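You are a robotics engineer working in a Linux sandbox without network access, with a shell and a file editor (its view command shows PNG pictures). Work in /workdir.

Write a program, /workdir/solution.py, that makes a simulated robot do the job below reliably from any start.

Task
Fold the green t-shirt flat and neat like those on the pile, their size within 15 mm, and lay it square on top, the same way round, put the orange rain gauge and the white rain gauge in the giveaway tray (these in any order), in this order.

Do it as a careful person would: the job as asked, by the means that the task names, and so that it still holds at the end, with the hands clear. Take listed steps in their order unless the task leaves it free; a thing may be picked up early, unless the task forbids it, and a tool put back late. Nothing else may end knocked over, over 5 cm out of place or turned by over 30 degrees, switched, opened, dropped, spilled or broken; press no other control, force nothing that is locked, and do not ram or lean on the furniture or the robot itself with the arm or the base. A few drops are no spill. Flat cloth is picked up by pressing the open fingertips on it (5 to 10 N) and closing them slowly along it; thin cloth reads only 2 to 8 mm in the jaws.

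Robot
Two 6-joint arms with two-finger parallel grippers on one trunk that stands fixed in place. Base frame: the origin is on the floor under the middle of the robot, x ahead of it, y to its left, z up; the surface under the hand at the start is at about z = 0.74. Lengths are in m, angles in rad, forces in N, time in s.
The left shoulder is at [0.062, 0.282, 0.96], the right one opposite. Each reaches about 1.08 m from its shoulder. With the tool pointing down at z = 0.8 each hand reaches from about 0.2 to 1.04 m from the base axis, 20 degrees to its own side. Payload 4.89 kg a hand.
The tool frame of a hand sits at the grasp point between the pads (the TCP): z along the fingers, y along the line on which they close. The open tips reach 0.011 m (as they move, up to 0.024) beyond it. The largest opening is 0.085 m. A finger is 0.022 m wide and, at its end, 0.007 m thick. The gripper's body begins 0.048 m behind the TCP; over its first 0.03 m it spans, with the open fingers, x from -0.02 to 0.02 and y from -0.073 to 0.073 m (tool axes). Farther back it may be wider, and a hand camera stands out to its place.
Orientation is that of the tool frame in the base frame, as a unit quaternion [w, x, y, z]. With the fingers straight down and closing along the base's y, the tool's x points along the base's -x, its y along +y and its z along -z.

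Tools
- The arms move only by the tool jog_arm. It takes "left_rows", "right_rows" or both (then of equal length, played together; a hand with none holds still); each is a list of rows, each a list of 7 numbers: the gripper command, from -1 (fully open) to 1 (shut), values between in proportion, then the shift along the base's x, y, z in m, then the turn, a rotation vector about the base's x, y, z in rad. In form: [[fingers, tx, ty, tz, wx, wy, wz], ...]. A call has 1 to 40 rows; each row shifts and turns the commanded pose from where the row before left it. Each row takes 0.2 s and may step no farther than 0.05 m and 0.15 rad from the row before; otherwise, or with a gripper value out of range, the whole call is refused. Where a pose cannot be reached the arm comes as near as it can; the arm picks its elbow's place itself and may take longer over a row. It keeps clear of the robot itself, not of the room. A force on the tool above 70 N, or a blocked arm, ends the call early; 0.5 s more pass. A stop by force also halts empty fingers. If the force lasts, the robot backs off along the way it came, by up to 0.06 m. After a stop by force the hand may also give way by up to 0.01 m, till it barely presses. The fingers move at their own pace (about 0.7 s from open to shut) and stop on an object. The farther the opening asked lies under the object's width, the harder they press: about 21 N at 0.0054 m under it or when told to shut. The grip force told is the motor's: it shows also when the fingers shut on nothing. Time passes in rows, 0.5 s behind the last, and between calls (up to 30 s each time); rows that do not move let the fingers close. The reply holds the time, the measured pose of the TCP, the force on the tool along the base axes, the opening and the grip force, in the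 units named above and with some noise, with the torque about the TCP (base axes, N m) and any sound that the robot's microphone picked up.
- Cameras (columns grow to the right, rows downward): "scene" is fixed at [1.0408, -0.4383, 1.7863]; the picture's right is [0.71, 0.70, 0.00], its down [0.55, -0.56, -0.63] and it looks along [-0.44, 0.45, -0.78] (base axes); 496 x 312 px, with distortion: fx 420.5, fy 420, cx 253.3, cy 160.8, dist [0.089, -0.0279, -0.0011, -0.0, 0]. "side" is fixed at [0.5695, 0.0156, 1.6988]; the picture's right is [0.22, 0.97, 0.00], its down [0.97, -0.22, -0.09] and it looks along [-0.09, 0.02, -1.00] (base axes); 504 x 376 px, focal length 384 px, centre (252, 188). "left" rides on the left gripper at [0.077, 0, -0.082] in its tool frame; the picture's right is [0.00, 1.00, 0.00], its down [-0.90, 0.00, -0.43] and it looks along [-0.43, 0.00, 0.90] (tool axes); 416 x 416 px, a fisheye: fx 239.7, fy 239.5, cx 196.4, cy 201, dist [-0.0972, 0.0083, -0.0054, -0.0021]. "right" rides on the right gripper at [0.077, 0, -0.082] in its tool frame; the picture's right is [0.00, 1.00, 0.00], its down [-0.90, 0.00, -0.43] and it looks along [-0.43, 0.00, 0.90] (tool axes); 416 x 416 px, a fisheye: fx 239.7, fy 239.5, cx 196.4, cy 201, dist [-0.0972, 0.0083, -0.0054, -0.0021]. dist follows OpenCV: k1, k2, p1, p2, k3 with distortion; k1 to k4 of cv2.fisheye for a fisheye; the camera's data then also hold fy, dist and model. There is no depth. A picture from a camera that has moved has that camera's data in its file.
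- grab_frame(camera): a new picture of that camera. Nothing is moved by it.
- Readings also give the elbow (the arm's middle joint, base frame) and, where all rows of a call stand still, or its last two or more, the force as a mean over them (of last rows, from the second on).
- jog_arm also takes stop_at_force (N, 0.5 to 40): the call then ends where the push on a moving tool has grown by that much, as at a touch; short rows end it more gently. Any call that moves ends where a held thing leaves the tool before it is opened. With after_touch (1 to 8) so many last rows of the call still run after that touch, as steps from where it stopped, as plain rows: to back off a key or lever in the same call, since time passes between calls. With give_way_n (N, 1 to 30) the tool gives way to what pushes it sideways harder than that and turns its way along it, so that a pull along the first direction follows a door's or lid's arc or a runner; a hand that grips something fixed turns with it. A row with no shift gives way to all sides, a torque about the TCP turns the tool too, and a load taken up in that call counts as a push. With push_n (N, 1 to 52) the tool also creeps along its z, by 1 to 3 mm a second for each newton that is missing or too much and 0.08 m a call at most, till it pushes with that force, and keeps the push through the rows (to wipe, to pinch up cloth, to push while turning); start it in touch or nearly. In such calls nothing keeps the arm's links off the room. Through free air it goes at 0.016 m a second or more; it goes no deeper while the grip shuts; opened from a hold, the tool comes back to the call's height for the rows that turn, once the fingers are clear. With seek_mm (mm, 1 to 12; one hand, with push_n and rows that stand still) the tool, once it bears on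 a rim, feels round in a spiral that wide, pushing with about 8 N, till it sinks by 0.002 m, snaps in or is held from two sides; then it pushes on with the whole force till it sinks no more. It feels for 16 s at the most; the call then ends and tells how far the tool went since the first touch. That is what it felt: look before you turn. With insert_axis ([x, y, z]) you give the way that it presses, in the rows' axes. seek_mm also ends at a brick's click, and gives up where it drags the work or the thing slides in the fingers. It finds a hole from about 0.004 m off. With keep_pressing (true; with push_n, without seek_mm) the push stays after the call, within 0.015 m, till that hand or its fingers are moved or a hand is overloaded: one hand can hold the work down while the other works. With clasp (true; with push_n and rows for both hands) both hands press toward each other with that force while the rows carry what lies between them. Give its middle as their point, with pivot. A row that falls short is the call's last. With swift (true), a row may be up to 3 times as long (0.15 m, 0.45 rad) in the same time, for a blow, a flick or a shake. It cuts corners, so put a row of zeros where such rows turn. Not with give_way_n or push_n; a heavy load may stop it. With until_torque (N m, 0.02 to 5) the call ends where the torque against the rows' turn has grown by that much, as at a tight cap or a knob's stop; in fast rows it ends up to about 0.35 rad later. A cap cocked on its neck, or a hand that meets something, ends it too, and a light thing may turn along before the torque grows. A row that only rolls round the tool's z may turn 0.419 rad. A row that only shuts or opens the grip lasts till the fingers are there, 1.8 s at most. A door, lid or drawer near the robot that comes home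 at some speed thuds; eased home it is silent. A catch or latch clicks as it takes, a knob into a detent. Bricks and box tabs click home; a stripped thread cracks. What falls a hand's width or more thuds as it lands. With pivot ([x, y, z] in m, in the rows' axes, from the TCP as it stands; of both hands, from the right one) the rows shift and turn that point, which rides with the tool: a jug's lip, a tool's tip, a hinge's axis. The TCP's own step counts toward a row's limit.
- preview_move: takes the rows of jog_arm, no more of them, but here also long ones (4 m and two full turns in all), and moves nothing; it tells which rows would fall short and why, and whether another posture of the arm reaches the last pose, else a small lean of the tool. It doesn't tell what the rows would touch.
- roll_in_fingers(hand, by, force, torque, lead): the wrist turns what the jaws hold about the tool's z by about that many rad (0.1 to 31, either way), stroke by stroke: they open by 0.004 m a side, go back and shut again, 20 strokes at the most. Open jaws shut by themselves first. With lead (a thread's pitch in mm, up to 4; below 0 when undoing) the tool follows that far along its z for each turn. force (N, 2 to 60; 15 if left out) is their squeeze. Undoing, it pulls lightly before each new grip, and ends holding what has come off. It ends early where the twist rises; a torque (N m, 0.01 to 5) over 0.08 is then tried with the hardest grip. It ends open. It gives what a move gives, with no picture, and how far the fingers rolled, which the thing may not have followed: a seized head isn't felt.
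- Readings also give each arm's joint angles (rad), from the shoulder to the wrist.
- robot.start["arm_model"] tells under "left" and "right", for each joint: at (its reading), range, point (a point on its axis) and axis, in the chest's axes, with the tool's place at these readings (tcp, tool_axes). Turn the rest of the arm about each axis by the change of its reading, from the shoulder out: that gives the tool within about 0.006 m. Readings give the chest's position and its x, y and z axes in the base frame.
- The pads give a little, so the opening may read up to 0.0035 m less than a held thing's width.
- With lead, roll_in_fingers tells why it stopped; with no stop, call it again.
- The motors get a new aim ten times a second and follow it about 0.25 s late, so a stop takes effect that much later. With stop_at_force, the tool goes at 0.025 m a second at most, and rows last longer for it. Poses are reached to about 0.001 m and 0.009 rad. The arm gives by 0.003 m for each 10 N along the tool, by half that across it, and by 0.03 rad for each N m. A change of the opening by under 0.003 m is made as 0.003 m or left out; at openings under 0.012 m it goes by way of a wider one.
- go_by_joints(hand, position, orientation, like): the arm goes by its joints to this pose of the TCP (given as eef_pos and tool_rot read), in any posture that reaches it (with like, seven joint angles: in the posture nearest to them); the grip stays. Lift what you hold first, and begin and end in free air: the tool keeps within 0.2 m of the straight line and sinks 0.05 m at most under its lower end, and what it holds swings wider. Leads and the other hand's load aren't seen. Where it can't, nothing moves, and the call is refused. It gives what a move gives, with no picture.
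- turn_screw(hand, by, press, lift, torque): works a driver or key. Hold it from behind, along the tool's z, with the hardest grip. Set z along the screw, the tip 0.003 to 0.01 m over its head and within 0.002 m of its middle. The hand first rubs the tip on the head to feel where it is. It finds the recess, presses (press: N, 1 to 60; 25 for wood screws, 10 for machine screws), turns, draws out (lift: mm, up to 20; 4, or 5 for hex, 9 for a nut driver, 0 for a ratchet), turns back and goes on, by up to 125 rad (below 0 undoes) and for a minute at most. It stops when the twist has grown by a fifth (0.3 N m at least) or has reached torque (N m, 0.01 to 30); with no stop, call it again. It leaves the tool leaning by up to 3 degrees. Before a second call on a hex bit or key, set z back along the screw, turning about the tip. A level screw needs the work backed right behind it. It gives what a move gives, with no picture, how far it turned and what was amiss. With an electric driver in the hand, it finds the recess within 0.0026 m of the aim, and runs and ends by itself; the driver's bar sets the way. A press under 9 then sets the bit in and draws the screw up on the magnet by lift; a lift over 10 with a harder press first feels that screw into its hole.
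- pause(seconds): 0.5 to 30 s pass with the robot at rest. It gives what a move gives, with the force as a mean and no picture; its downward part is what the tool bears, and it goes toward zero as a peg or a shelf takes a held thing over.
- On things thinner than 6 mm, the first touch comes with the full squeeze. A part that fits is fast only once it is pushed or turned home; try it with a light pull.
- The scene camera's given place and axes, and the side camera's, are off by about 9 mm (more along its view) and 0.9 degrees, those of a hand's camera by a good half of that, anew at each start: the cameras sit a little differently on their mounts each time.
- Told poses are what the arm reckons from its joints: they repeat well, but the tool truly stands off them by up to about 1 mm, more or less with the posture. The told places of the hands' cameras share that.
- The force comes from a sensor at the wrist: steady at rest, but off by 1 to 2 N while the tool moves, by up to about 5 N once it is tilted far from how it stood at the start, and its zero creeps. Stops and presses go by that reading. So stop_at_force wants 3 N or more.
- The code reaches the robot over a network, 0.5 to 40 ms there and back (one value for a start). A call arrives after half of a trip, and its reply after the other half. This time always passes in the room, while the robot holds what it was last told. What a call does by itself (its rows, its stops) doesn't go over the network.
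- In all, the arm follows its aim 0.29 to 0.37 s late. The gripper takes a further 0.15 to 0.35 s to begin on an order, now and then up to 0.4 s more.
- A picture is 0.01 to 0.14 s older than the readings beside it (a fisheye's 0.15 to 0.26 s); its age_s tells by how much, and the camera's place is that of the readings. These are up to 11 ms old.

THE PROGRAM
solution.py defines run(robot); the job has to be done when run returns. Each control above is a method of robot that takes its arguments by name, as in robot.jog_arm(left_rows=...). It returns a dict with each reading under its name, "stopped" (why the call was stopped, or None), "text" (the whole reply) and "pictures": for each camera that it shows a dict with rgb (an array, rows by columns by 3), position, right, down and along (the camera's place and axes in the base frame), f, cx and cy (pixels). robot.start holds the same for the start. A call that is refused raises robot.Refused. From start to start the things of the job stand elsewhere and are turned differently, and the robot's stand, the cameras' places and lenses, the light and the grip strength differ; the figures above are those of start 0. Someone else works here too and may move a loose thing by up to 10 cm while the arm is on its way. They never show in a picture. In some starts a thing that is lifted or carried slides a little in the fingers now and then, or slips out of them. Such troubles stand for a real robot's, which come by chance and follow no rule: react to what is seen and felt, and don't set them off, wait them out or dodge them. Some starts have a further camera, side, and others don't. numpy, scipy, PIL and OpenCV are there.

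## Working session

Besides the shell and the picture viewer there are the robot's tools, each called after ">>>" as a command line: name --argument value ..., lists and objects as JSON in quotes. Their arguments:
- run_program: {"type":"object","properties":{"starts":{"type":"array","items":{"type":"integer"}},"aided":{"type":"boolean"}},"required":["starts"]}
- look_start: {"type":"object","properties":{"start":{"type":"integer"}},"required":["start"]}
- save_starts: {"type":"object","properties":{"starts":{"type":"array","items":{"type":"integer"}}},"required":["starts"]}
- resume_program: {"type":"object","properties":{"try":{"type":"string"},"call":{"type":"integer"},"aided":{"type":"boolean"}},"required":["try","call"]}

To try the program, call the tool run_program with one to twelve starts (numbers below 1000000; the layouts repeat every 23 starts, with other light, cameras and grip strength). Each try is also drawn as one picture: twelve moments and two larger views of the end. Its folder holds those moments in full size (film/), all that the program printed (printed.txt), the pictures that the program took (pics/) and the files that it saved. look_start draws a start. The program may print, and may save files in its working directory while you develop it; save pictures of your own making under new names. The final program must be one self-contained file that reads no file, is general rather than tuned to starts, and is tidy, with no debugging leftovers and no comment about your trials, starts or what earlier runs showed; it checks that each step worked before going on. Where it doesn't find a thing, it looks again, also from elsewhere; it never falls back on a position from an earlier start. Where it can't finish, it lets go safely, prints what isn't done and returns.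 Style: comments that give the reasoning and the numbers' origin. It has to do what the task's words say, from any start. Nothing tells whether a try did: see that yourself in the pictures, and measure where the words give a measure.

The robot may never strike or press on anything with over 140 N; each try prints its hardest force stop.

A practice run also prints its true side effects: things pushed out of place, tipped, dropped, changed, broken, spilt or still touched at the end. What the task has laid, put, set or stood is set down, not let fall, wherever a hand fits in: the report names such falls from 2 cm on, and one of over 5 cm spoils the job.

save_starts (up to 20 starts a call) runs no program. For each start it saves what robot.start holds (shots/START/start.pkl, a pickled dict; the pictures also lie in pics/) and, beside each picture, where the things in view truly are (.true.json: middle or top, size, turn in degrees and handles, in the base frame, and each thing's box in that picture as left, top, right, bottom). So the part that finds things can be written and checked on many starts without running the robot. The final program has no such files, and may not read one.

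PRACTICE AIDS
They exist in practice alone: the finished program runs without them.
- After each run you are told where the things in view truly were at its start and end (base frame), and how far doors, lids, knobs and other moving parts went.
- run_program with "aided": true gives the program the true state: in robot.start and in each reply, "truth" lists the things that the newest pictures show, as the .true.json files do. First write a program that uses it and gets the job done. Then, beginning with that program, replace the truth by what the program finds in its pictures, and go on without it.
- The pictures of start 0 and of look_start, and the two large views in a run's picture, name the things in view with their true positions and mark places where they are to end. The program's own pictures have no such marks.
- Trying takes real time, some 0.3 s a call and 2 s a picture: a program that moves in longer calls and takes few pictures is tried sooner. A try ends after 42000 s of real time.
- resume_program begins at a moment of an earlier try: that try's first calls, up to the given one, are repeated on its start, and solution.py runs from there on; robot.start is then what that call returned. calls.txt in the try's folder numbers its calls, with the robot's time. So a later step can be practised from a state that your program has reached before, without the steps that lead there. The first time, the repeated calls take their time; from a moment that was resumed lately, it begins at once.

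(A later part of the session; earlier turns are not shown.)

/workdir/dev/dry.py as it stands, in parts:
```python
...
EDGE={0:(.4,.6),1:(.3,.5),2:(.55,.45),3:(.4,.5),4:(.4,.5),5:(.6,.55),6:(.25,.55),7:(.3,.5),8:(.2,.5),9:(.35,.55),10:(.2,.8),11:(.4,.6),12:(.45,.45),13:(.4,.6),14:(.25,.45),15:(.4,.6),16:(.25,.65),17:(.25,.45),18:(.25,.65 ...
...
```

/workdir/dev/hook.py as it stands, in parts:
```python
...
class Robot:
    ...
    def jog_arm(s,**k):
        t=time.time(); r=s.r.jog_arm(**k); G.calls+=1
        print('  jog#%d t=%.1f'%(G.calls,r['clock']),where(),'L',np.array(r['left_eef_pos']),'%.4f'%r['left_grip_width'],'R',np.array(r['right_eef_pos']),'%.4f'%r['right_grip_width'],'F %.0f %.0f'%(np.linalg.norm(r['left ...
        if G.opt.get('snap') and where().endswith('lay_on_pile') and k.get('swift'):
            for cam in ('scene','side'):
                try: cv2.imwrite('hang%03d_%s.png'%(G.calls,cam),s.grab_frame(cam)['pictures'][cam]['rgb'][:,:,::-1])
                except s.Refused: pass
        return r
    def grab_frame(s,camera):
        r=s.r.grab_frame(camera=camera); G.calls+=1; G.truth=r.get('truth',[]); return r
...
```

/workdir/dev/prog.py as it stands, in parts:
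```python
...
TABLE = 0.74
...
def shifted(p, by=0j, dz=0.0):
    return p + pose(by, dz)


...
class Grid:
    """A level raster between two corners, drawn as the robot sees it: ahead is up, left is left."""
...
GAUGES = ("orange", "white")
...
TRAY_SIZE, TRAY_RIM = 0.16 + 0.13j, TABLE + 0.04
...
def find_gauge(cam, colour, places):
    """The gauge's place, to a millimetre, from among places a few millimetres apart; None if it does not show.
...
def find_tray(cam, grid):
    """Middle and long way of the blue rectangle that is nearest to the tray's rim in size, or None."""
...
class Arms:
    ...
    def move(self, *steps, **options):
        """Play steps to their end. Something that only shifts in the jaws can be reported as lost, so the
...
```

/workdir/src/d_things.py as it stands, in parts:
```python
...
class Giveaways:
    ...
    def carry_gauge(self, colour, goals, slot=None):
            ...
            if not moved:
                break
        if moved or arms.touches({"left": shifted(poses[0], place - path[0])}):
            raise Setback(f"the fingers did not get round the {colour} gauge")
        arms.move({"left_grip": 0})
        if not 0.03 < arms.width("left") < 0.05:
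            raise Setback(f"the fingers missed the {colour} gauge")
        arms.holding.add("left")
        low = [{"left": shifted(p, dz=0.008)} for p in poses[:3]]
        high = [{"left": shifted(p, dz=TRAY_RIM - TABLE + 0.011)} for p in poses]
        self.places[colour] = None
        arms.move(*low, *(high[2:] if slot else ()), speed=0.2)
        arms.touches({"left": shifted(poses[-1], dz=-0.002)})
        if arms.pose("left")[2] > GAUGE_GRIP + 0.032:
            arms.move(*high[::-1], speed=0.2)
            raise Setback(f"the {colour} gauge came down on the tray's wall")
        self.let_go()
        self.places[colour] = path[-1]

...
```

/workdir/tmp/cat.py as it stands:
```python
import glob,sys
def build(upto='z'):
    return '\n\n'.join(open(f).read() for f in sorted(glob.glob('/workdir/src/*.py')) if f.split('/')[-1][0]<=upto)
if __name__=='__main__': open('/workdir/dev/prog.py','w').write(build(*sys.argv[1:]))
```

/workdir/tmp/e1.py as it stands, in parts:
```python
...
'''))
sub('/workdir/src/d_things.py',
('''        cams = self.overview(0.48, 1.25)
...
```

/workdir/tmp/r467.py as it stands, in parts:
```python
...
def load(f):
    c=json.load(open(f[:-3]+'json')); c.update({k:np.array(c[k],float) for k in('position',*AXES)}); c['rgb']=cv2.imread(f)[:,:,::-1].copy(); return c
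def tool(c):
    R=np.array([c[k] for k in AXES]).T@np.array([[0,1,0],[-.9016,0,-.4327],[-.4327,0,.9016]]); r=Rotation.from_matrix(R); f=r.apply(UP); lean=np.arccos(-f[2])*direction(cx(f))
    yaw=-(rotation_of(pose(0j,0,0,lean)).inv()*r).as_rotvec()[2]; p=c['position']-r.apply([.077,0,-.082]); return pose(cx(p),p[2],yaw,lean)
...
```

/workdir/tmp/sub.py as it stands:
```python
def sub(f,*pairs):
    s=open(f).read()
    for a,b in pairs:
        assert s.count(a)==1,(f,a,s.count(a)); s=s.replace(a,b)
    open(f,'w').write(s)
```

View /workdir/tmp/m.png

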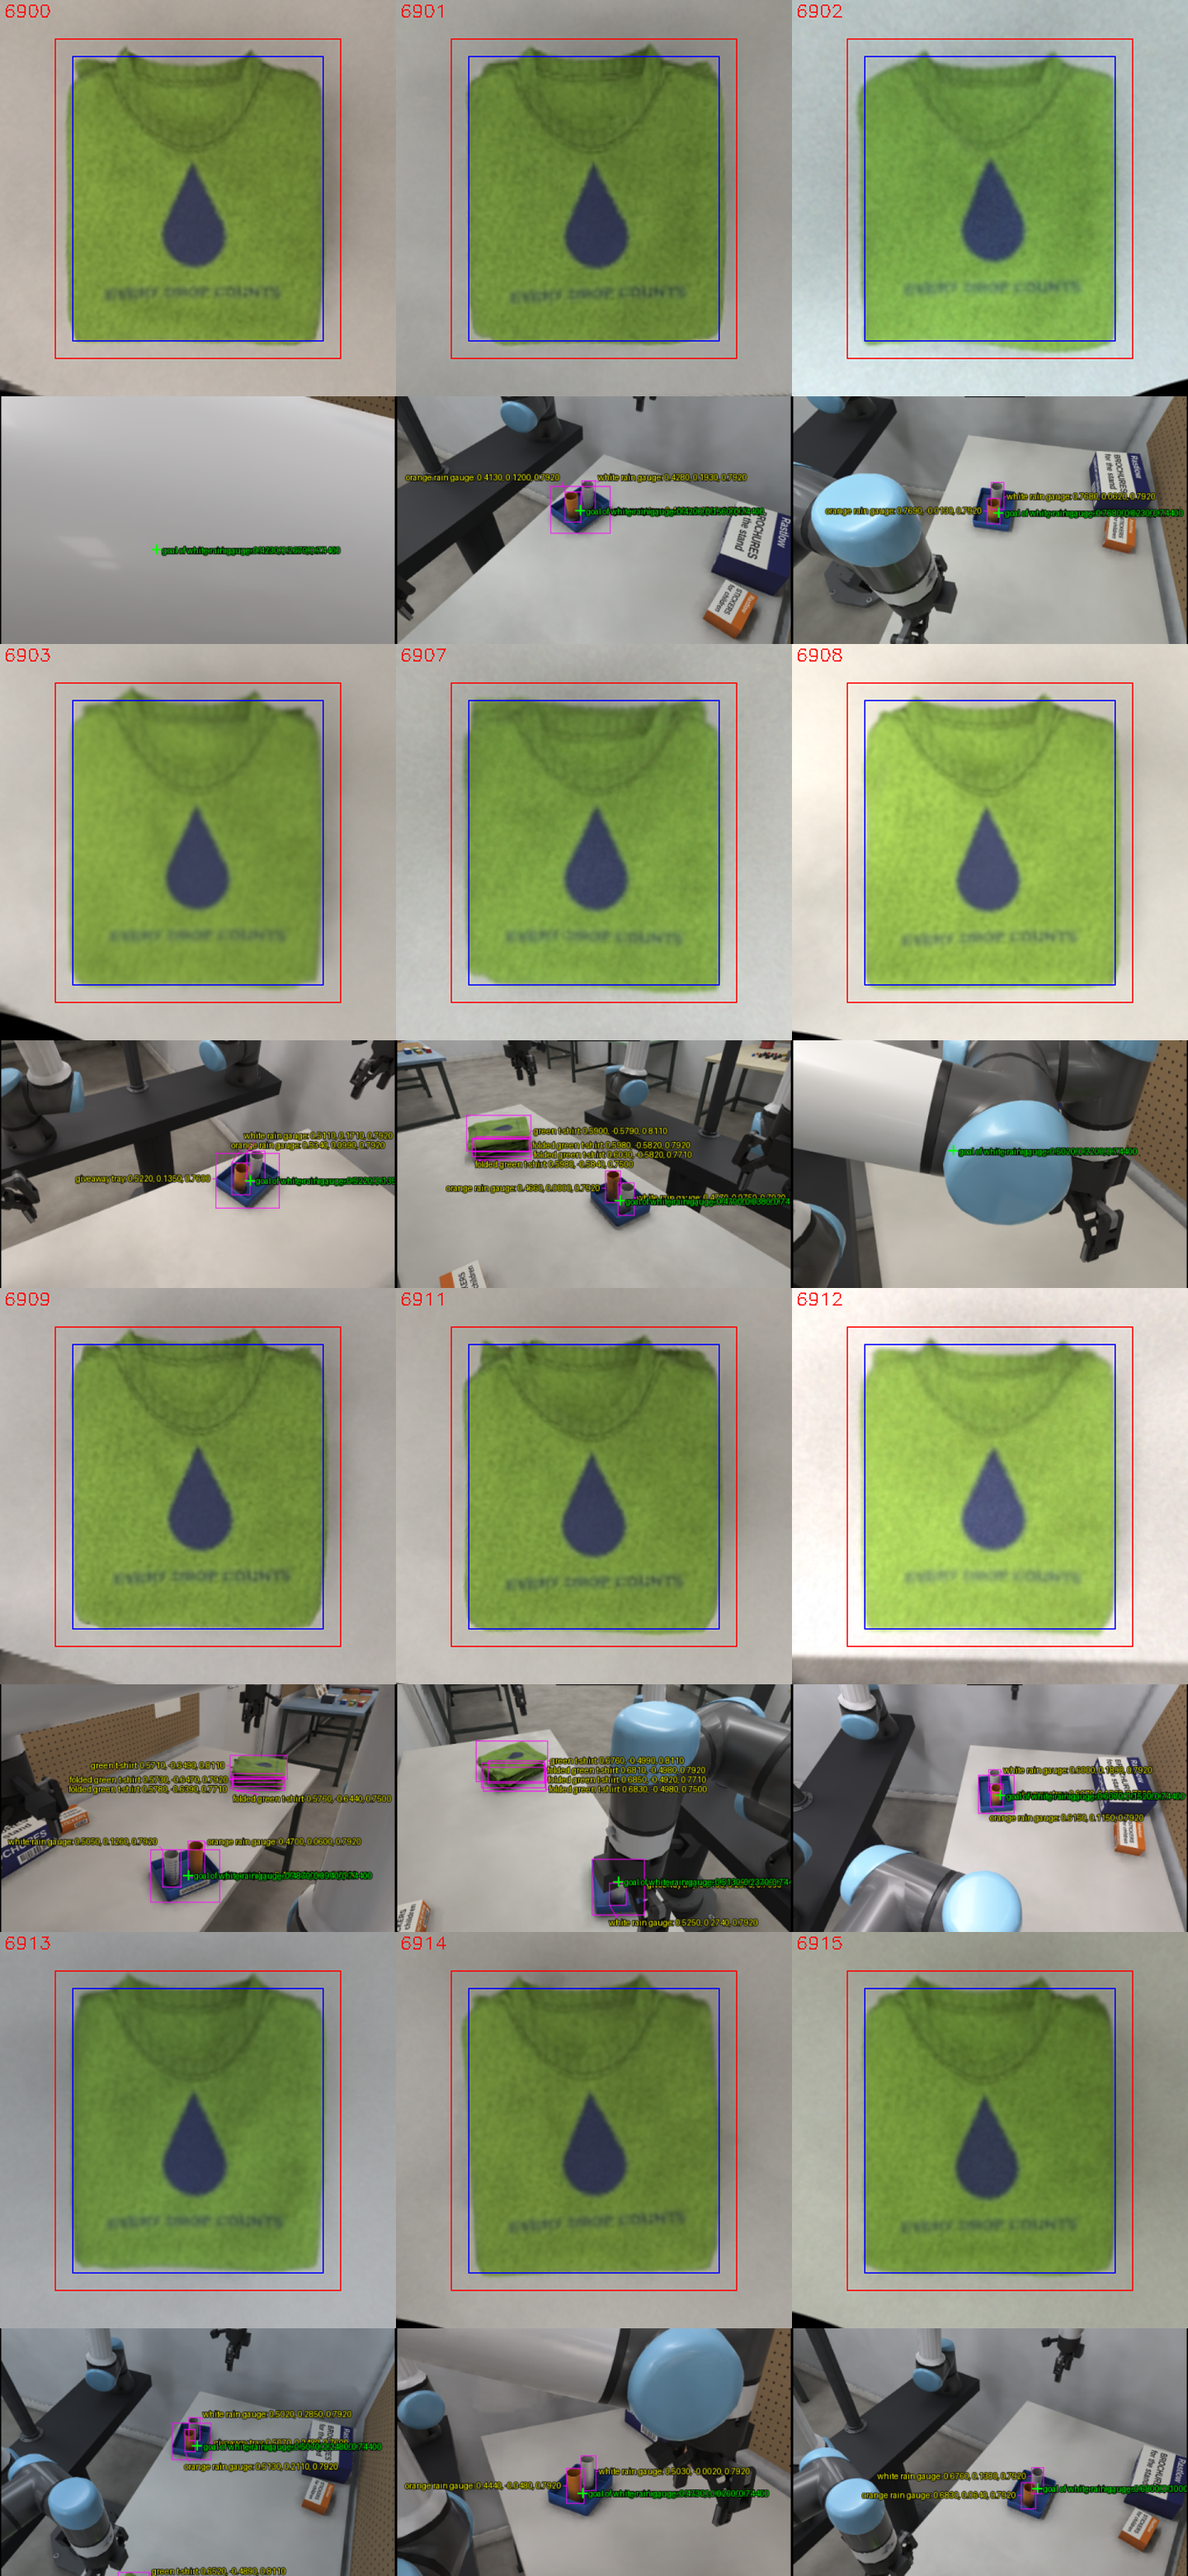

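```bash
cd /workdir && cat > tmp/track.py <<'EOF'
import sys,glob,os; sys.path.insert(0,'/workdir/tmp')
from r467 import *
from dry import EDGE
for D in sys.argv[1:]:
    S=int(D.split('start')[1]); near,left=EDGE[S%23]; g=Grid(complex(near-0.05,left-0.8),complex(near+0.55,left+0.03),0.004); print(D)
    for f in sorted(glob.glob('/workdir/runs/%s/pics/*_left.png'%D)):
        c=load(f); t=find_tray(c,g); G=[find_gauge(c,k,g.points) for k in GAUGES]
        print(os.path.basename(f)[:3],'tool',np.round(tool(c)[:3],2),'tray',t and '%.3f %.3f %.0f'%(t[0].real,t[0].imag,np.degrees(np.angle(t[1]))%180),*[x and '%.3f,%.3f'%(x.real,x.imag) for x in G])
EOF
python tmp/track.py 060_start6900 060_start6901
```

```text
060_start6900
000 tool [0.56 0.31 1.08] tray 0.494 0.246 84 0.673,0.159 0.747,0.266
002 tool [0.48 0.25 1.25] tray 0.493 0.245 84 0.671,0.160 0.744,0.266
005 tool [0.73 0.25 1.2 ] tray 0.494 0.244 84 0.672,0.159 0.744,0.265
040 tool [0.62 0.16 1.  ] tray 0.493 0.247 84 0.673,0.161 0.746,0.268
042 tool [0.46 0.08 1.  ] tray 0.496 0.236 84 0.677,0.158 0.751,0.265
044 tool [0.63 0.23 0.91] tray 0.496 0.242 84 0.676,0.157 0.749,0.263
047 tool [ 0.54 -0.02  0.98] tray None 0.670,0.163 0.741,0.270
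049 tool [0.6  0.08 0.92] tray 0.510 0.238 85 0.670,0.160 0.745,0.269
051 tool [0.62 0.17 1.04] tray None 0.667,0.161 0.739,0.267
053 tool [0.64 0.27 0.92] tray 0.520 0.246 77 0.670,0.165 0.742,0.271
056 tool [0.62 0.38 0.98] tray 0.512 0.248 90 0.671,0.160 0.744,0.266
058 tool [0.61 0.11 0.91] tray 0.504 0.239 84 0.676,0.167 0.748,0.274
060 tool [0.5  0.31 1.  ] tray 0.497 0.255 84 0.675,0.168 0.748,0.275
063 tool [0.55 0.24 1.02] tray 0.495 0.246 84 0.674,0.160 0.747,0.267
065 tool [0.62 0.16 1.  ] tray 0.493 0.248 84 0.673,0.161 0.745,0.269
067 tool [0.69 0.27 1.  ] tray 0.507 0.244 87 0.673,0.160 0.746,0.267
069 tool [0.7  0.27 1.  ] tray 0.509 0.244 87 0.672,0.160 0.746,0.267
072 tool [0.7  0.27 1.  ] tray 0.509 0.244 87 0.673,0.160 0.746,0.267
074 tool [0.75 0.27 0.89] tray None 0.673,0.160 0.746,0.266
084 tool [0.58 0.55 1.  ] tray 0.498 0.264 83 0.675,0.155 0.626,0.554
087 tool [0.62 0.16 1.  ] tray 0.493 0.247 84 0.673,0.161 0.623,0.560
089 tool [0.63 0.16 1.  ] tray 0.493 0.247 84 0.673,0.161 0.623,0.560
091 tool [0.67 0.16 0.89] tray None 0.673,0.161 None
101 tool [0.65 0.56 1.  ] tray 0.499 0.268 84 0.703,0.554 0.625,0.554
104 tool [0.56 0.25 1.02] tray 0.494 0.246 84 0.701,0.558 0.624,0.558
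114 tool [0.54 0.54 1.02] tray 0.482 0.534 90 None 0.626,0.555
121 tool [0.68 0.08 1.1 ] tray None 0.698,0.557 0.621,0.559
221 tool [0.65 0.56 1.  ] tray 0.478 0.534 90 0.703,0.555 0.625,0.555
223 tool [0.58 0.56 1.  ] tray 0.480 0.534 90 None 0.626,0.554
226 tool [0.54 0.54 1.02] tray 0.482 0.534 90 None 0.626,0.555
234 tool [0.56 0.25 1.02] tray 0.492 0.247 84 0.701,0.558 0.624,0.558
236 tool [0.56 0.25 1.02] tray 0.492 0.247 84 0.701,0.558 0.624,0.558
239 tool [0.66 0.56 1.  ] tray 0.504 0.270 90 0.703,0.555 0.625,0.555
241 tool [0.71 0.56 0.89] tray None 0.703,0.555 None
251 tool [0.56 0.25 1.02] tray 0.415 0.264 63 None 0.624,0.558
253 tool [0.48 0.27 1.02] tray 0.419 0.266 63 None 0.625,0.558
255 tool [0.58 0.56 1.  ] tray 0.435 0.291 61 None 0.626,0.555
257 tool [0.63 0.56 0.89] tray None None 0.627,0.555
266 tool [0.48 0.27 1.02] tray 0.418 0.266 63 None None
268 tool [0.44 0.21 1.  ] tray 0.418 0.266 62 None 0.437,0.300
270 tool [0.55 0.25 1.  ] tray 0.416 0.263 62 0.490,0.209 0.435,0.299
272 tool [0.44 0.21 1.  ] tray 0.418 0.266 62 None 0.437,0.300
274 tool [0.52 0.1  1.  ] tray 0.414 0.265 63 0.488,0.210 0.435,0.302
276 tool [0.49 0.21 0.89] tray 0.418 0.267 63 None 0.437,0.299
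278 tool [0.44 0.21 1.  ] tray 0.418 0.266 62 None 0.437,0.301
280 tool [0.55 0.25 1.  ] tray 0.416 0.263 62 0.490,0.209 0.435,0.299
282 tool [0.44 0.21 1.  ] tray 0.418 0.266 62 None 0.437,0.300
285 tool [0.52 0.1  1.  ] tray 0.414 0.265 63 0.488,0.210 0.435,0.301
294 tool [0.48 0.27 1.02] tray 0.417 0.267 62 None None
060_start6901
000 tool [0.64 0.25 1.06] tray 0.422 0.158 79 0.585,0.083 0.733,0.202
002 tool [0.48 0.25 1.25] tray 0.418 0.159 77 0.585,0.083 0.733,0.203
005 tool [0.63 0.25 1.2 ] tray 0.422 0.159 78 0.586,0.083 0.734,0.203
037 tool [0.53 0.08 1.  ] tray 0.417 0.158 78 0.583,0.084 0.732,0.204
040 tool [0.36 0.04 1.  ] tray 0.412 0.149 78 0.581,0.080 0.727,0.198
042 tool [0.55 0.16 0.91] tray 0.416 0.151 78 0.582,0.078 0.729,0.198
044 tool [ 0.42 -0.07  0.98] tray 0.440 0.126 45 0.581,0.084 0.731,0.204
047 tool [0.5  0.01 0.92] tray 0.431 0.149 79 0.581,0.082 0.735,0.204
049 tool [0.53 0.1  1.04] tray None 0.583,0.084 0.729,0.203
051 tool [0.56 0.2  0.92] tray 0.424 0.161 77 0.582,0.088 None
053 tool [0.56 0.31 0.98] tray 0.432 0.164 79 0.583,0.086 0.733,0.203
056 tool [0.51 0.05 0.91] tray 0.422 0.156 77 0.587,0.081 None
058 tool [0.44 0.26 1.  ] tray 0.421 0.160 77 0.586,0.080 0.735,0.200
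060 tool [0.48 0.16 1.02] tray 0.419 0.158 77 0.585,0.083 0.734,0.203
063 tool [0.53 0.08 1.  ] tray 0.418 0.157 78 0.584,0.083 0.732,0.203
065 tool [0.68 0.2  1.  ] tray None 0.584,0.083 0.732,0.202
067 tool [0.68 0.2  1.  ] tray None 0.584,0.083 0.732,0.202
069 tool [0.68 0.2  1.  ] tray None 0.584,0.083 0.732,0.202
072 tool [0.73 0.2  0.89] tray None 0.585,0.084 0.732,0.202
078 tool [0.68 0.2  1.  ] tray None 0.584,0.082 0.721,0.150
080 tool [0.67 0.15 1.  ] tray None 0.584,0.082 0.721,0.150
082 tool [0.67 0.15 1.  ] tray None 0.584,0.082 0.721,0.150
084 tool [0.72 0.15 0.89] tray None 0.583,0.082 0.721,0.150
094 tool [0.48 0.46 1.  ] tray 0.421 0.171 78 0.583,0.084 0.531,0.461
097 tool [0.53 0.08 1.  ] tray 0.418 0.157 78 0.584,0.083 0.529,0.463
099 tool [0.53 0.08 1.  ] tray 0.417 0.158 77 0.583,0.083 0.529,0.464
101 tool [0.58 0.08 0.89] tray 0.439 0.153 79 0.583,0.083 None
112 tool [0.56 0.46 1.  ] tray 0.423 0.181 77 0.608,0.461 0.532,0.461
114 tool [0.48 0.16 1.02] tray 0.418 0.158 78 0.605,0.462 0.530,0.462
124 tool [0.45 0.44 1.02] tray 0.386 0.444 90 None 0.532,0.462
131 tool [0.58 0.08 1.1 ] tray 0.386 0.432 90 0.604,0.463 0.529,0.463
231 tool [0.56 0.46 1.  ] tray 0.386 0.442 90 0.608,0.461 0.532,0.461
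233 tool [0.48 0.46 1.  ] tray 0.386 0.444 90 None 0.532,0.462
235 tool [0.45 0.44 1.02] tray 0.386 0.444 90 None 0.532,0.462
243 tool [0.48 0.16 1.02] tray 0.419 0.159 79 0.606,0.463 0.530,0.462
246 tool [0.48 0.16 1.02] tray 0.419 0.159 79 0.605,0.462 0.529,0.462
248 tool [0.56 0.46 1.  ] tray 0.425 0.181 79 0.607,0.461 0.531,0.461
250 tool [0.61 0.46 0.89] tray None 0.606,0.461 None
257 tool [0.48 0.16 1.02] tray 0.419 0.159 79 0.582,0.308 0.529,0.461
260 tool [0.48 0.46 1.  ] tray 0.421 0.172 78 0.583,0.308 0.531,0.462
262 tool [0.53 0.46 0.89] tray None 0.581,0.308 0.531,0.461
271 tool [0.48 0.16 1.02] tray 0.419 0.159 79 0.582,0.308 None
273 tool [0.45 0.16 1.  ] tray 0.418 0.159 79 0.582,0.308 0.426,0.196
275 tool [0.53 0.31 1.  ] tray 0.420 0.162 79 0.583,0.307 0.426,0.194
277 tool [0.58 0.31 0.89] tray 0.432 0.170 79 0.582,0.307 0.424,0.192
286 tool [0.48 0.16 1.02] tray 0.419 0.159 79 None None
```

```bash
cd /workdir && sed -n 196,225p runs/060_start6900/calls.txt; ls runs/060_start6900/film; cat dev/hook.py; ls runs/060_start6900/pics | grep png | awk -F_ '$1>0' | cat -n | grep -E "24[0-9]_|25[0-9]_|23[0-9]_"; grep grab runs/060_start6900/calls.txt | cat -n | tail -20
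```

```text
196 293.7 s jog_arm
197 294.9 s jog_arm
198 296.4 s jog_arm
199 298.5 s jog_arm
200 298.6 s grab_frame
201 299.9 s jog_arm
202 299.9 s grab_frame
203 301.6 s jog_arm
204 301.6 s grab_frame
205 303.4 s jog_arm
206 303.4 s grab_frame
207 306.9 s jog_arm
208 308.6 s jog_arm
209 312.7 s jog_arm
210 315.2 s jog_arm
211 316.1 s jog_arm
212 317.6 s jog_arm
213 318.8 s jog_arm
214 320.7 s jog_arm
215 320.7 s grab_frame
216 322.0 s jog_arm
217 322.1 s grab_frame
218 323.7 s jog_arm
219 323.8 s grab_frame
220 325.6 s jog_arm
221 325.6 s grab_frame
222 329.1 s jog_arm
223 330.6 s jog_arm
224 333.7 s jog_arm
225 336.6 s jog_arm
00_0s.png
01_23s.png
02_42s.png
03_65s.png
04_90s.png
05_108s.png
06_141s.png
07_172s.png
08_216s.png
09_270s.png
10_318s.png
11_379s.png
"""Development wrapper: logs what the program does and sees, beside the truth."""
import sys,os,pickle,traceback,time
import numpy as np, cv2
import prog as P
from prog import *
np.set_printoptions(precision=3,suppress=True,linewidth=220)
G=type('G',(),dict(truth=[],n=0,calls=0,arms=None,opt={},cam=None))
def start_no(): return int(os.getcwd().split('start')[-1].split('_')[0])
def thing(name):
    t=[t for t in G.truth if t['name']==name and 'centre' in t]
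    return max(t,key=lambda t:t['centre'][2]) if t else None
def where():
    return '>'.join(f.name for f in traceback.extract_stack() if 'prog.py' in f.filename and f.name not in('run','attempt','fold','play','move','until','<lambda>','<genexpr>','fold_onto_pile'))
def save(tag,rgb):
    G.n+=1; cv2.imwrite('v%02d_%s.png'%(G.n,tag),np.clip(rgb,0,255).astype('u1')[:,:,::-1])
def c(z): return None if z is None else '%.3f%+.3fj'%(z.real,z.imag)
class Robot:
    def __init__(s,r): s.r=r; s.start=r.start; s.Refused=r.Refused; G.truth=r.start.get('truth',[])
    def jog_arm(s,**k):
        t=time.time(); r=s.r.jog_arm(**k); G.calls+=1
        print('  jog#%d t=%.1f'%(G.calls,r['clock']),where(),'L',np.array(r['left_eef_pos']),'%.4f'%r['left_grip_width'],'R',np.array(r['right_eef_pos']),'%.4f'%r['right_grip_width'],'F %.0f %.0f'%(np.linalg.norm(r['left_wrist_force']),np.linalg.norm(r['right_wrist_force'])),('STOP '+r['stopped'][:150]) if r['stopped'] else '', 'SOUND '+r['text'][r['text'].find('sound')-20:][:80].replace('\n',' ') if 'sound' in r['text'] else '')
        if G.opt.get('snap') and where().endswith('lay_on_pile') and k.get('swift'):
            for cam in ('scene','side'):
                try: cv2.imwrite('hang%03d_%s.png'%(G.calls,cam),s.grab_frame(cam)['pictures'][cam]['rgb'][:,:,::-1])
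                except s.Refused: pass
        return r
    def grab_frame(s,camera):
        r=s.r.grab_frame(camera=camera); G.calls+=1; G.truth=r.get('truth',[]); return r
def wrap_(cls,name):
    def deco(f):
        o=getattr(cls,name); setattr(cls,name,lambda s,*a,**k:f(o,s,*a,**k))
    return deco
def draw(s,t):
    v=np.clip(s.view,0,255).astype('u1').copy(); px=lambda z:tuple(int(k) for k in s.grid.index(z)[::-1])
    for z in s.line[::4]: v[px(z)[::-1]]=(255,255,0)
    m=s.lettering()
    if m: cv2.line(v,px(m[0]),px(m[0]+0.12*m[1]),(255,0,255),1)
    if t and 'own_corners' in t:
        for q,n in zip(t['own_corners']+[t['neck']],'ABDCN'): q=px(complex(*q[:2])); cv2.putText(v,n,q,0,0.45,(255,0,0),1); cv2.circle(v,q,2,(255,0,0),-1)
    return v,px
def shirt_truth(tag):
    t=thing('green t-shirt')
    if t: print('SHIRT',tag,'open',t.get('lies_open'),'own',t.get('own_corners'),'neck',t['neck'],'top',t['top_z'])
    return t
@wrap_(Arms,'picture')
def _(o,a,h): G.arms=a; G.cam=o(a,h); return G.cam
@wrap_(Arms,'calibrate')
def _(o,a,h,*x): r=o(a,h,*x); print('CAL',h,c(r),a.mount[h]*1000); return r
@wrap_(Table,'__init__')
def _(o,t,a): o(t,a); G.table=t; print('TABLE',t.near,t.left)
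@wrap_(Setback,'__init__')
def _(o,e,*a): print('SETBACK',a,where()); o(e,*a)
@wrap_(Giveaways,'locate_gauge')
def _(o,g,col):
    try: r=o(g,col)
    except Setback: pickle.dump((G.cam,G.truth),open('g%03d.pkl'%G.calls,'wb')); raise
    t=thing(col+' rain gauge'); print('GAUGE',col,c(r),'err',t and c(r-complex(*t['centre'][:2])),t and t['tilt']); return r
@wrap_(Giveaways,'locate_tray')
def _(o,g):
    r=o(g); t=thing('giveaway tray'); print('TRAY',{k:len(v)*4 for k,v in g.load.items()},c(r[0]),'%.2f'%np.angle(r[1]),'err',t and (c(r[0]-complex(*t['centre'][:2])),'%.3f'%(np.angle((r[1]/turned(np.radians(t['yaw'])))**2)/2))); return r
@wrap_(Pile,'locate')
def _(o,p):
    r=o(p); t=thing('folded green t-shirt'); print('PILE',c(p.middle),'%.3f'%np.angle(p.way),'err',t and (c(p.middle-complex(*t['centre'][:2])),'%.3f'%np.angle(p.way/turned(np.radians(t['yaw']+90)))),'home',p.home and (c(p.home[0]),'%.3f'%np.angle(p.home[1])),'lowest',[(c((complex(*q['centre'][:2])-complex(*t['centre'][:2]))/p.way),q['yaw']-t['yaw']) for q in G.truth if q['name']=='folded green t-shirt' and q.get('centre',[0,0,1])[2]<0.76]); return r
@wrap_(Pile,'push_to')
def _(o,p,g): print('SLIDE to',c(g[0]),'%.2f'%np.angle(g[1])); o(p,g)
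@wrap_(Shirt,'shape')
def _(o,sh,cam):
    tag=where().replace('>look','').split('>')[-1] or 'first'; t=shirt_truth(tag); G.shirt=sh
    try: s=o(sh,cam)
    except Setback: save('none',colours(cam,sh.grid.points,TABLE)); raise
    save(tag,draw(s,t)[0]); pickle.dump((cam,t,sh.grid,(sh.pile.middle,sh.pile.way)),open('c%02d_%s.pkl'%(G.n,tag),'wb')); return s
@wrap_(Shirt,'halved')
def _(o,sh,s):
    r=o(sh,s); m=s.lettering()
    if m:
        fold,out,bow=s.edge(m[0],-m[1],0.11)
        if abs(fold-m[0])<0.1: print('HALF ok' if r else 'HALF no','below %.3f bow %.4f skew %.3f creases %.3f'%(abs(fold-m[0]),bow,np.angle(-out/m[1]),s.creases(m)),np.array([s.reach(fold+1j*out*a,-out) for a in(-0.1,-0.058,0.058,0.1)]))
    return r
@wrap_(Shirt,'look')
def _(o,sh,*a):
    if G.arms.state['clock']>G.opt.get('clock',1e9): raise TimeoutError
    return o(sh,*a)
def oblique(a,mid,u,z=0.9,ks=(1,1j,-1j,-1)):
    V=[]; K=[]
    for k in ks:
        n=u*k; out=outward('right',mid); p=pose(mid-0.19*n,z,out+wrap(np.angle(n)-out),0.5*n)
        if reachable('right',p) and reachable('right',shifted(p,dz=0.1)):
            a.move({'right':a.raised('right',0.05)},{'right':shifted(p,dz=0.1)},{'right':p},STILL,speed=0.5,swift=True); K.append(a.picture('right')); V.append(K[-1]['rgb'][::-1,::-1][130:330,50:380])
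    if V: save('oblique',np.vstack(V)); pickle.dump((K,mid,u),open('o%02d.pkl'%G.n,'wb'))
    a.move({'right':a.raised('right',0.12)})
def result(pile,tag):
    t=thing('green t-shirt'); p=thing('folded green t-shirt'); g=around(pile.middle,0.19,0.001); v=colours(G.cam,g.points,0.812)
    m,u=(complex(*p['centre'][:2]),turned(np.radians(p['yaw']+90))) if p else (pile.middle,pile.way)
    s=Shape(g,v,blobs(cloth_mask(v),1)[0]); v,px=draw(s,t)
    for q in m+u*np.array([-.122-.1075j,.122-.1075j,.122+.1075j,-.122+.1075j]): cv2.circle(v,px(q),2,(0,0,255),-1)
    if t and 'corners' in t:
        K=(cx(np.array(t['corners']))-m)/u; print('RESULT',tag,'corners',np.round(K,3),'sides',np.round(np.abs(K-np.roll(K,1)),3),'own',np.round((cx(np.array(t['own_corners']+[t['neck']]))-m)/u,3),'top',t['top_z'],'pile seen',bool(p))
    L=(s.line-m)/u; k=s.lettering(); print('OUTLINE x %.3f %.3f y %.3f %.3f'%(L.real.min(),L.real.max(),L.imag.min(),L.imag.max()),'letters',k and (c((k[0]-m)/u),'%.3f'%np.angle(k[1]/u)),'mark',c(pile.mark[0]))
    save(tag,v); pickle.dump((G.cam,t,p,(pile.middle,pile.way)),open('c%02d_%s.pkl'%(G.n,tag),'wb'))
@wrap_(Shirt,'flaw')
def _(o,sh):
    r=o(sh); print('FLAW',r); result(sh.pile,'laid')
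    if G.opt.get('edges'):
        K=[]; m,u=sh.pile.middle,sh.pile.way
        for k in (0.125,0.11j,-0.125,-0.11j):
            with suppress(Setback): K.append((k,sh.arms.view('right',m+u*k+0.077,1.04)))
        pickle.dump((K,m,u,thing('folded green t-shirt')),open('e%02d.pkl'%G.n,'wb'))
    if G.opt.get('oblique',1): oblique(sh.arms,sh.pile.middle,sh.pile.way)
    return r if G.opt.get('retry') else None
@wrap_(Pile,'push_home')
def _(o,p):
    try: o(p)
    finally:
        if p.mark is not PILE_MARK: result(p,'home')
def go(robot,f=None,**opt):
    G.opt=opt; sys.stdout=open('log.txt','w',buffering=1)
    try: (f or run)(Robot(robot))
    except Exception: print('CRASH',traceback.format_exc())
    58	234_left.png
    59	236_left.png
    60	239_left.png
    61	241_left.png
    62	251_left.png
    63	253_left.png
    64	255_left.png
    65	257_left.png
    57	192 285.1 s grab_frame
    58	200 298.6 s grab_frame
    59	202 299.9 s grab_frame
    60	204 301.6 s grab_frame
    61	206 303.4 s grab_frame
    62	215 320.7 s grab_frame
    63	217 322.1 s grab_frame
    64	219 323.8 s grab_frame
    65	221 325.6 s grab_frame
    66	229 340.8 s grab_frame
    67	231 342.1 s grab_frame
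    68	233 343.7 s grab_frame
    69	235 345.3 s grab_frame
    70	237 346.9 s grab_frame
    71	239 348.9 s grab_frame
    72	241 350.5 s grab_frame
    73	243 352.1 s grab_frame
    74	245 353.7 s grab_frame
    75	247 355.3 s grab_frame
    76	255 377.4 s grab_frame
```

```bash
cd /workdir && cat > solution.py <<'EOF'
import numpy as np, cv2
def run(robot):
    s=robot.start; print(s['text'][:700])
    for cam in ('left','scene','side'):
        try: robot.grab_frame(camera=cam)
        except robot.Refused: pass
    r=robot.jog_arm(left_rows=[[1,0,0,-0.027,0,0,0]]*2,stop_at_force=3); print(r['text'][:500])
EOF
```

```text
(no output)
```

>>> resume_program --try "060_start6900" --call 209

```text
start 6900: the program ran to its end; ended at 315 s after 4 calls; force stops 0; side effects: orange rain gauge is still touched; picture: runs/061_start6900/film.png
truly, at the start (base frame, m): green t-shirt middle [0.683, -0.087, 0.766], its own corners (two of the hem, then the upper outer ends) [[0.625, -0.099, 0.746], [0.659, -0.058, 0.742], [0.687, -0.122, 0.741], [0.709, 0.057, 0.747]], the middle of its top edge [0.73, -0.057, 0.742], 21% lying open; orange rain gauge middle [0.677, 0.161, 0.788], turned 152.0 degrees; giveaway tray top [0.5, 0.247, 0.744], turned -96.0 degrees; white rain gauge middle [0.75, 0.267, 0.788], turned 128.0 degrees; giveaway tray middle [0.5, 0.247, 0.76], turned -96.0 degrees; folded green t-shirt middle [0.652, -0.527, 0.792], turned -67.0 degrees; folded green t-shirt middle [0.655, -0.521, 0.771], turned -66.0 degrees
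truly, at the end (base frame, m): green t-shirt middle [0.645, -0.524, 0.811], its own corners (two of the hem, then the upper outer ends) [[0.742, -0.427, 0.806], [0.741, -0.503, 0.804], [0.656, -0.478, 0.803], [0.678, -0.553, 0.811]], the middle of its top edge [0.756, -0.466, 0.806], 30% lying open; orange rain gauge middle [0.495, 0.21, 0.788], turned -133.0 degrees; giveaway tray top [0.424, 0.267, 0.744], turned -118.0 degrees; white rain gauge middle [0.631, 0.555, 0.788], turned 128.0 degrees; giveaway tray middle [0.424, 0.267, 0.76], turned -118.0 degrees; folded green t-shirt middle [0.654, -0.523, 0.792], turned -66.0 degrees; folded green t-shirt middle [0.657, -0.518, 0.771], turned -65.0 degrees; folded green t-shirt middle [0.656, -0.524, 0.75], turned -67.0 degrees
clock: 312.7
left_eef_pos: [0.4941, 0.2111, 0.8714]
left_tool_rot: [-0.002, -0.668, 0.744, -0.001]
left_wrist_force: [0.8, 0.0, 0.1]
left_torque: [0.0, 0.06, 0.0]
left_grip_width: 0.0393
left_grip_force: 32.9
left_joint angles: [0.164, 0.175, 0.0, 2.138, 2.313, 1.567, 1.628]
left_elbow: [0.1323, 0.401, 1.379]
right_eef_pos: [0.6009, -0.4499, 1.0394]
right_tool_rot: [-0.002, -0.001, 1.0, -0.003]
right_wrist_force: [0.4, 0.4, 0.0]
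right_torque: [-0.06, 0.07, 0.01]
right_grip_width: 0.0848
right_grip_force: 0.1
right_joint angles: [-0.302, 0.112, 0.0, 1.719, 1.827, 1.576, -0.304]
right_elbow: [0.1071, -0.4267, 1.3818]
left joints allow a turn about the tool's z of: [4.538, -1.396]
chest positio
clock: 315.2
left_eef_pos: [0.4947, 0.2107, 0.8334]
left_tool_rot: [0.0, -0.668, 0.744, -0.004]
left_wrist_force: [0.6, -0.4, 1.3]
left_torque: [0.06, 0.05, 0.01]
left_grip_width: 0.0393
left_grip_force: 33.4
left_joint angles: [0.164, 0.251, 0.0, 2.178, 2.435, 1.566, 1.627]
left_elbow: [0.163, 0.3961, 1.3721]
right_eef_pos: [0.6009, -0.45, 1.0394]
right_tool_rot: [-0.002, 0.0, 1.0, -0.003]
right_wrist_force: [0.2, 0.0, 0.1]
right_torque: [-0.01, 0.05, 0.0]
right_grip_width: 0.0848
right_grip_fo
```

```bash
cd /workdir && cp old/solution060.py solution.py; ls -d runs/061*; ls runs/061*/pics | tail -8
```

```text
runs/061_start6900
246_left.json
246_left.png
247_scene.json
247_scene.png
248_side.json
248_side.png
```

```bash
cd /workdir && cat > tmp/e3.py <<'EOF'
import sys; sys.path.insert(0,'/workdir/tmp')
from sub import sub
sub('/workdir/src/d_things.py',
('''        low = [{"left": shifted(p, dz=0.008)} for p in poses[:3]]
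        high = [{"left": shifted(p, dz=TRAY_RIM - TABLE + 0.011)} for p in poses]
        self.places[colour] = None
        arms.move(*low, *(high[2:] if slot else ()), speed=0.2)
''','''        # A gauge can slide 0.03 in the fingers and still be held, so its foot crosses the wall with that to spare.
        wall = TRAY_RIM - TABLE
        low, raised, high = ([{"left": shifted(p, dz=dz)} for p in poses] for dz in (0.008, wall + 0.008, wall + 0.03))
        self.places[colour] = None
        arms.move(*low[:3], *(high[2:] if slot else ()), *raised[3:], speed=0.2)
'''),
('''            arms.move(*high[::-1], speed=0.2)
''','''            arms.move(*(raised[:2] + high[2:])[::-1], speed=0.2)
'''))
EOF
python tmp/e3.py; python tmp/cat.py; grep -l "slipped\|left the tool" runs/*/printed.txt runs/*/log.txt 2>/dev/null | head -30; grep -h "slipped\|left the tool" runs/0[45]*/log.txt | cut -c1-230 | head -20; head -30 tmp/sm0.py; cat tmp/sm1.py | head -30
```

```text
runs/004_start0/printed.txt
runs/055_start462/printed.txt
runs/060_start6901/printed.txt
runs/008_start3/log.txt
runs/011_start3/log.txt
runs/012_start21/log.txt
runs/012_start26/log.txt
runs/014_start21/log.txt
runs/015_start11/log.txt
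runs/015_start9/log.txt
runs/016_start0/log.txt
runs/016_start21/log.txt
runs/016_start9/log.txt
runs/017_start17/log.txt
runs/017_start7/log.txt
runs/017_start9/log.txt
runs/021_start8/log.txt
runs/022_start40/log.txt
runs/024_start46/log.txt
runs/024_start58/log.txt
runs/024_start65/log.txt
runs/024_start77/log.txt
runs/025_start50/log.txt
runs/025_start68/log.txt
runs/025_start71/log.txt
runs/025_start74/log.txt
runs/027_start66/log.txt
runs/027_start74/log.txt
runs/027_start88/log.txt
runs/029_start53/log.txt
  jog#187 t=314.7 pat_down L [0.746 0.419 1.039] 0.0305 R [ 0.832 -0.342  0.893] 0.0600 F 1 1 STOP stopped in row 2 (right hand): the held thing left the tool; the commanded pose is now the measured one 
  jog#298 t=522.1 pat_down L [0.746 0.418 1.041] 0.0300 R [ 0.836 -0.358  0.894] 0.0600 F 1 1 STOP stopped in row 2 (right hand): the held thing left the tool; the commanded pose is now the measured one 
  jog#305 t=532.1 pat_down L [0.746 0.418 1.04 ] 0.0300 R [ 0.786 -0.166  0.894] 0.0600 F 0 1 STOP stopped in row 2 (right hand): the held thing left the tool; the commanded pose is now the measured one 
  jog#309 t=537.3 pat_down L [0.746 0.418 1.04 ] 0.0300 R [ 0.878 -0.216  0.893] 0.0600 F 1 1 STOP stopped in row 2 (right hand): the held thing left the tool; the commanded pose is now the measured one 
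  jog#313 t=542.5 pat_down L [0.747 0.418 1.041] 0.0300 R [ 0.856 -0.272  0.894] 0.0600 F 0 1 STOP stopped in row 2 (right hand): the held thing left the tool; the commanded pose is now the measured one 
  jog#152 t=233.9 pat_down L [0.5  0.42 1.04] 0.0300 R [ 0.482 -0.428  0.9  ] 0.0599 F 1 1 STOP stopped in row 2 (right hand): the held thing left the tool; the commanded pose is now the measured one 
  jog#187 t=279.8  L [0.5   0.665 1.04 ] 0.0304 R [ 0.452 -0.236  0.9  ] 0.0673 F 1 1 STOP stopped in row 2 (right hand): the held thing left the tool; the commanded pose is now the measured one 
  jog#203 t=305.7  L [0.75  0.421 1.04 ] 0.0303 R [ 0.748 -0.316  0.894] 0.0681 F 1 1 STOP stopped in row 2 (right hand): the held thing left the tool; the commanded pose is now the measured one 
"""Collect halved and laid views from unaided runs: calibrated cams. -> tmp/sm.pkl"""
import sys,glob,pickle,os; sys.path.insert(0,'/workdir/tmp')
from r467 import *
out=pickle.load(open('/workdir/tmp/sm.pkl','rb')) if os.path.exists('/workdir/tmp/sm.pkl') else {}
for D in sorted(sum((glob.glob('/workdir/runs/%s_start*'%r) for r in sys.argv[1:]),[])):
    F=sorted(glob.glob(D+'/pics/*_right.png')); name=os.path.basename(D)
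    cams=[load(f) for f in F[3:13]]
    d=next(d for d in (find_drop(c,cx(advanced(tool(c),0.32))-0.06,PILE_MARK[2]) for c in map(load,F[2:5])) if d)
    err,mark=np.zeros(6),xyz(d[0],PILE_MARK[2])
    for _ in range(2):
        seen=[(c,find_drop(remounted(c,err),cx(mark),mark[2])) for c in cams]
        err,mark,mis=fit_mount([(c,project(remounted(c,err),xyz(d[0],mark[2]))) for c,d in seen if d],mark)
    H=[];Ld=[]
    for f in F[14:]:
        c=remounted(load(f),err); n=int(os.path.basename(f)[:3]); t=tool(c); aim=cx(t)+(t[2]-TABLE)*np.tan(abs(cx(t[4:])))*direction(cx(t[4:])); dist=(t[2]-TABLE)/np.cos(abs(cx(t[4:])))
        if abs(dist-0.39)<0.02:
            g=around(aim,0.4,0.0015); v=colours(c,g.points,TABLE+.004); B=blobs(cloth_mask(v),0.01/g.step**2)
            if not B: continue
            s=Shape(g,v,min(B,key=lambda b:abs(g.points[b].mean()-aim))); m=s.lettering()
            if m and abs(s.edge(m[0],-m[1],0.11)[0]-m[0])<0.07 and abs(m[0]-aim)<0.2: H.append((n,c,aim))
        elif abs(dist-0.32)<0.02: Ld.append((n,c,aim))
    out[name]=(H,Ld); print(name,'%.2f'%mis,[h[0] for h in H],[h[0] for h in Ld])
pickle.dump(out,open('/workdir/tmp/sm.pkl','wb'))
import sys,glob,pickle,os; sys.path.insert(0,'/workdir/tmp')
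from r467 import *
from mont import mont
out=pickle.load(open('/workdir/tmp/sm.pkl','rb')); V=[]
def dropsize(g,v,near):
    cloth, blue = green(v), chroma(v)[2]
    ink = ndimage.binary_fill_holes(cloth) & (blue > 0.5 * (np.median(blue[cloth]) + 0.45))
    m=min(blobs(ink, 0.0012 / g.step ** 2),key=lambda m:abs(g.points[m].mean()-near)); P=g.points[m]-g.points[m].mean()
    ax=direction(np.sqrt(np.sum(P**2))); Q=P/ax
    return len(P)*g.step**2*1e6,np.ptp(Q.real)*1e3,np.ptp(Q.imag)*1e3,Q.real.std()/Q.imag.std()
for name,(H,Ld) in out.items():
    if sys.argv[1:] and name[:3] not in sys.argv[1:]: continue
    last=-99
    for n,c,aim in H:
        if n-last<40: continue
        last=n
        g=around(aim,0.4,0.0015); v=colours(c,g.points,TABLE+.004); B=blobs(cloth_mask(v),0.01/g.step**2)
        s=Shape(g,v,min(B,key=lambda b:abs(g.points[b].mean()-aim))); m=s.lettering(); fold,o,bow=s.edge(m[0],-m[1],0.11)
        print(name,n,'drop area %.0f len %.0f wid %.0f ratio %.2f'%dropsize(g,v,s.drop),'drop-letters %.0f below %.0f bow %.1f skew %.3f'%(abs(s.drop-m[0])*1e3,abs(fold-m[0])*1e3,bow*1e3,np.angle(-o/m[1])),np.round([1e3*s.reach(fold+1j*o*a,-o) for a in(-0.1,-0.058,0,0.058,0.1)]),'collar',np.round([1e3*s.reach(m[0]+1j*m[1]*a,m[1]) for a in(-0.149,-0.058,0.058,0.149)]))
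        G=Grid(-0.04-0.3j,0.3+0.3j,0.0015); w=np.clip(colours(c,fold-o*G.points,TABLE+.004),0,255).astype('u1')[:,:,::-1].copy(); cv2.putText(w,'%s %d'%(name[-3:],n),(3,14),0,0.5,(0,0,255),1); V.append(w)
V+=[V[0]*0]*(-len(V)%5)
cv2.imwrite('/workdir/tmp/m.png',np.vstack([np.hstack(V[i:i+5]) for i in range(0,len(V),5)]))
```

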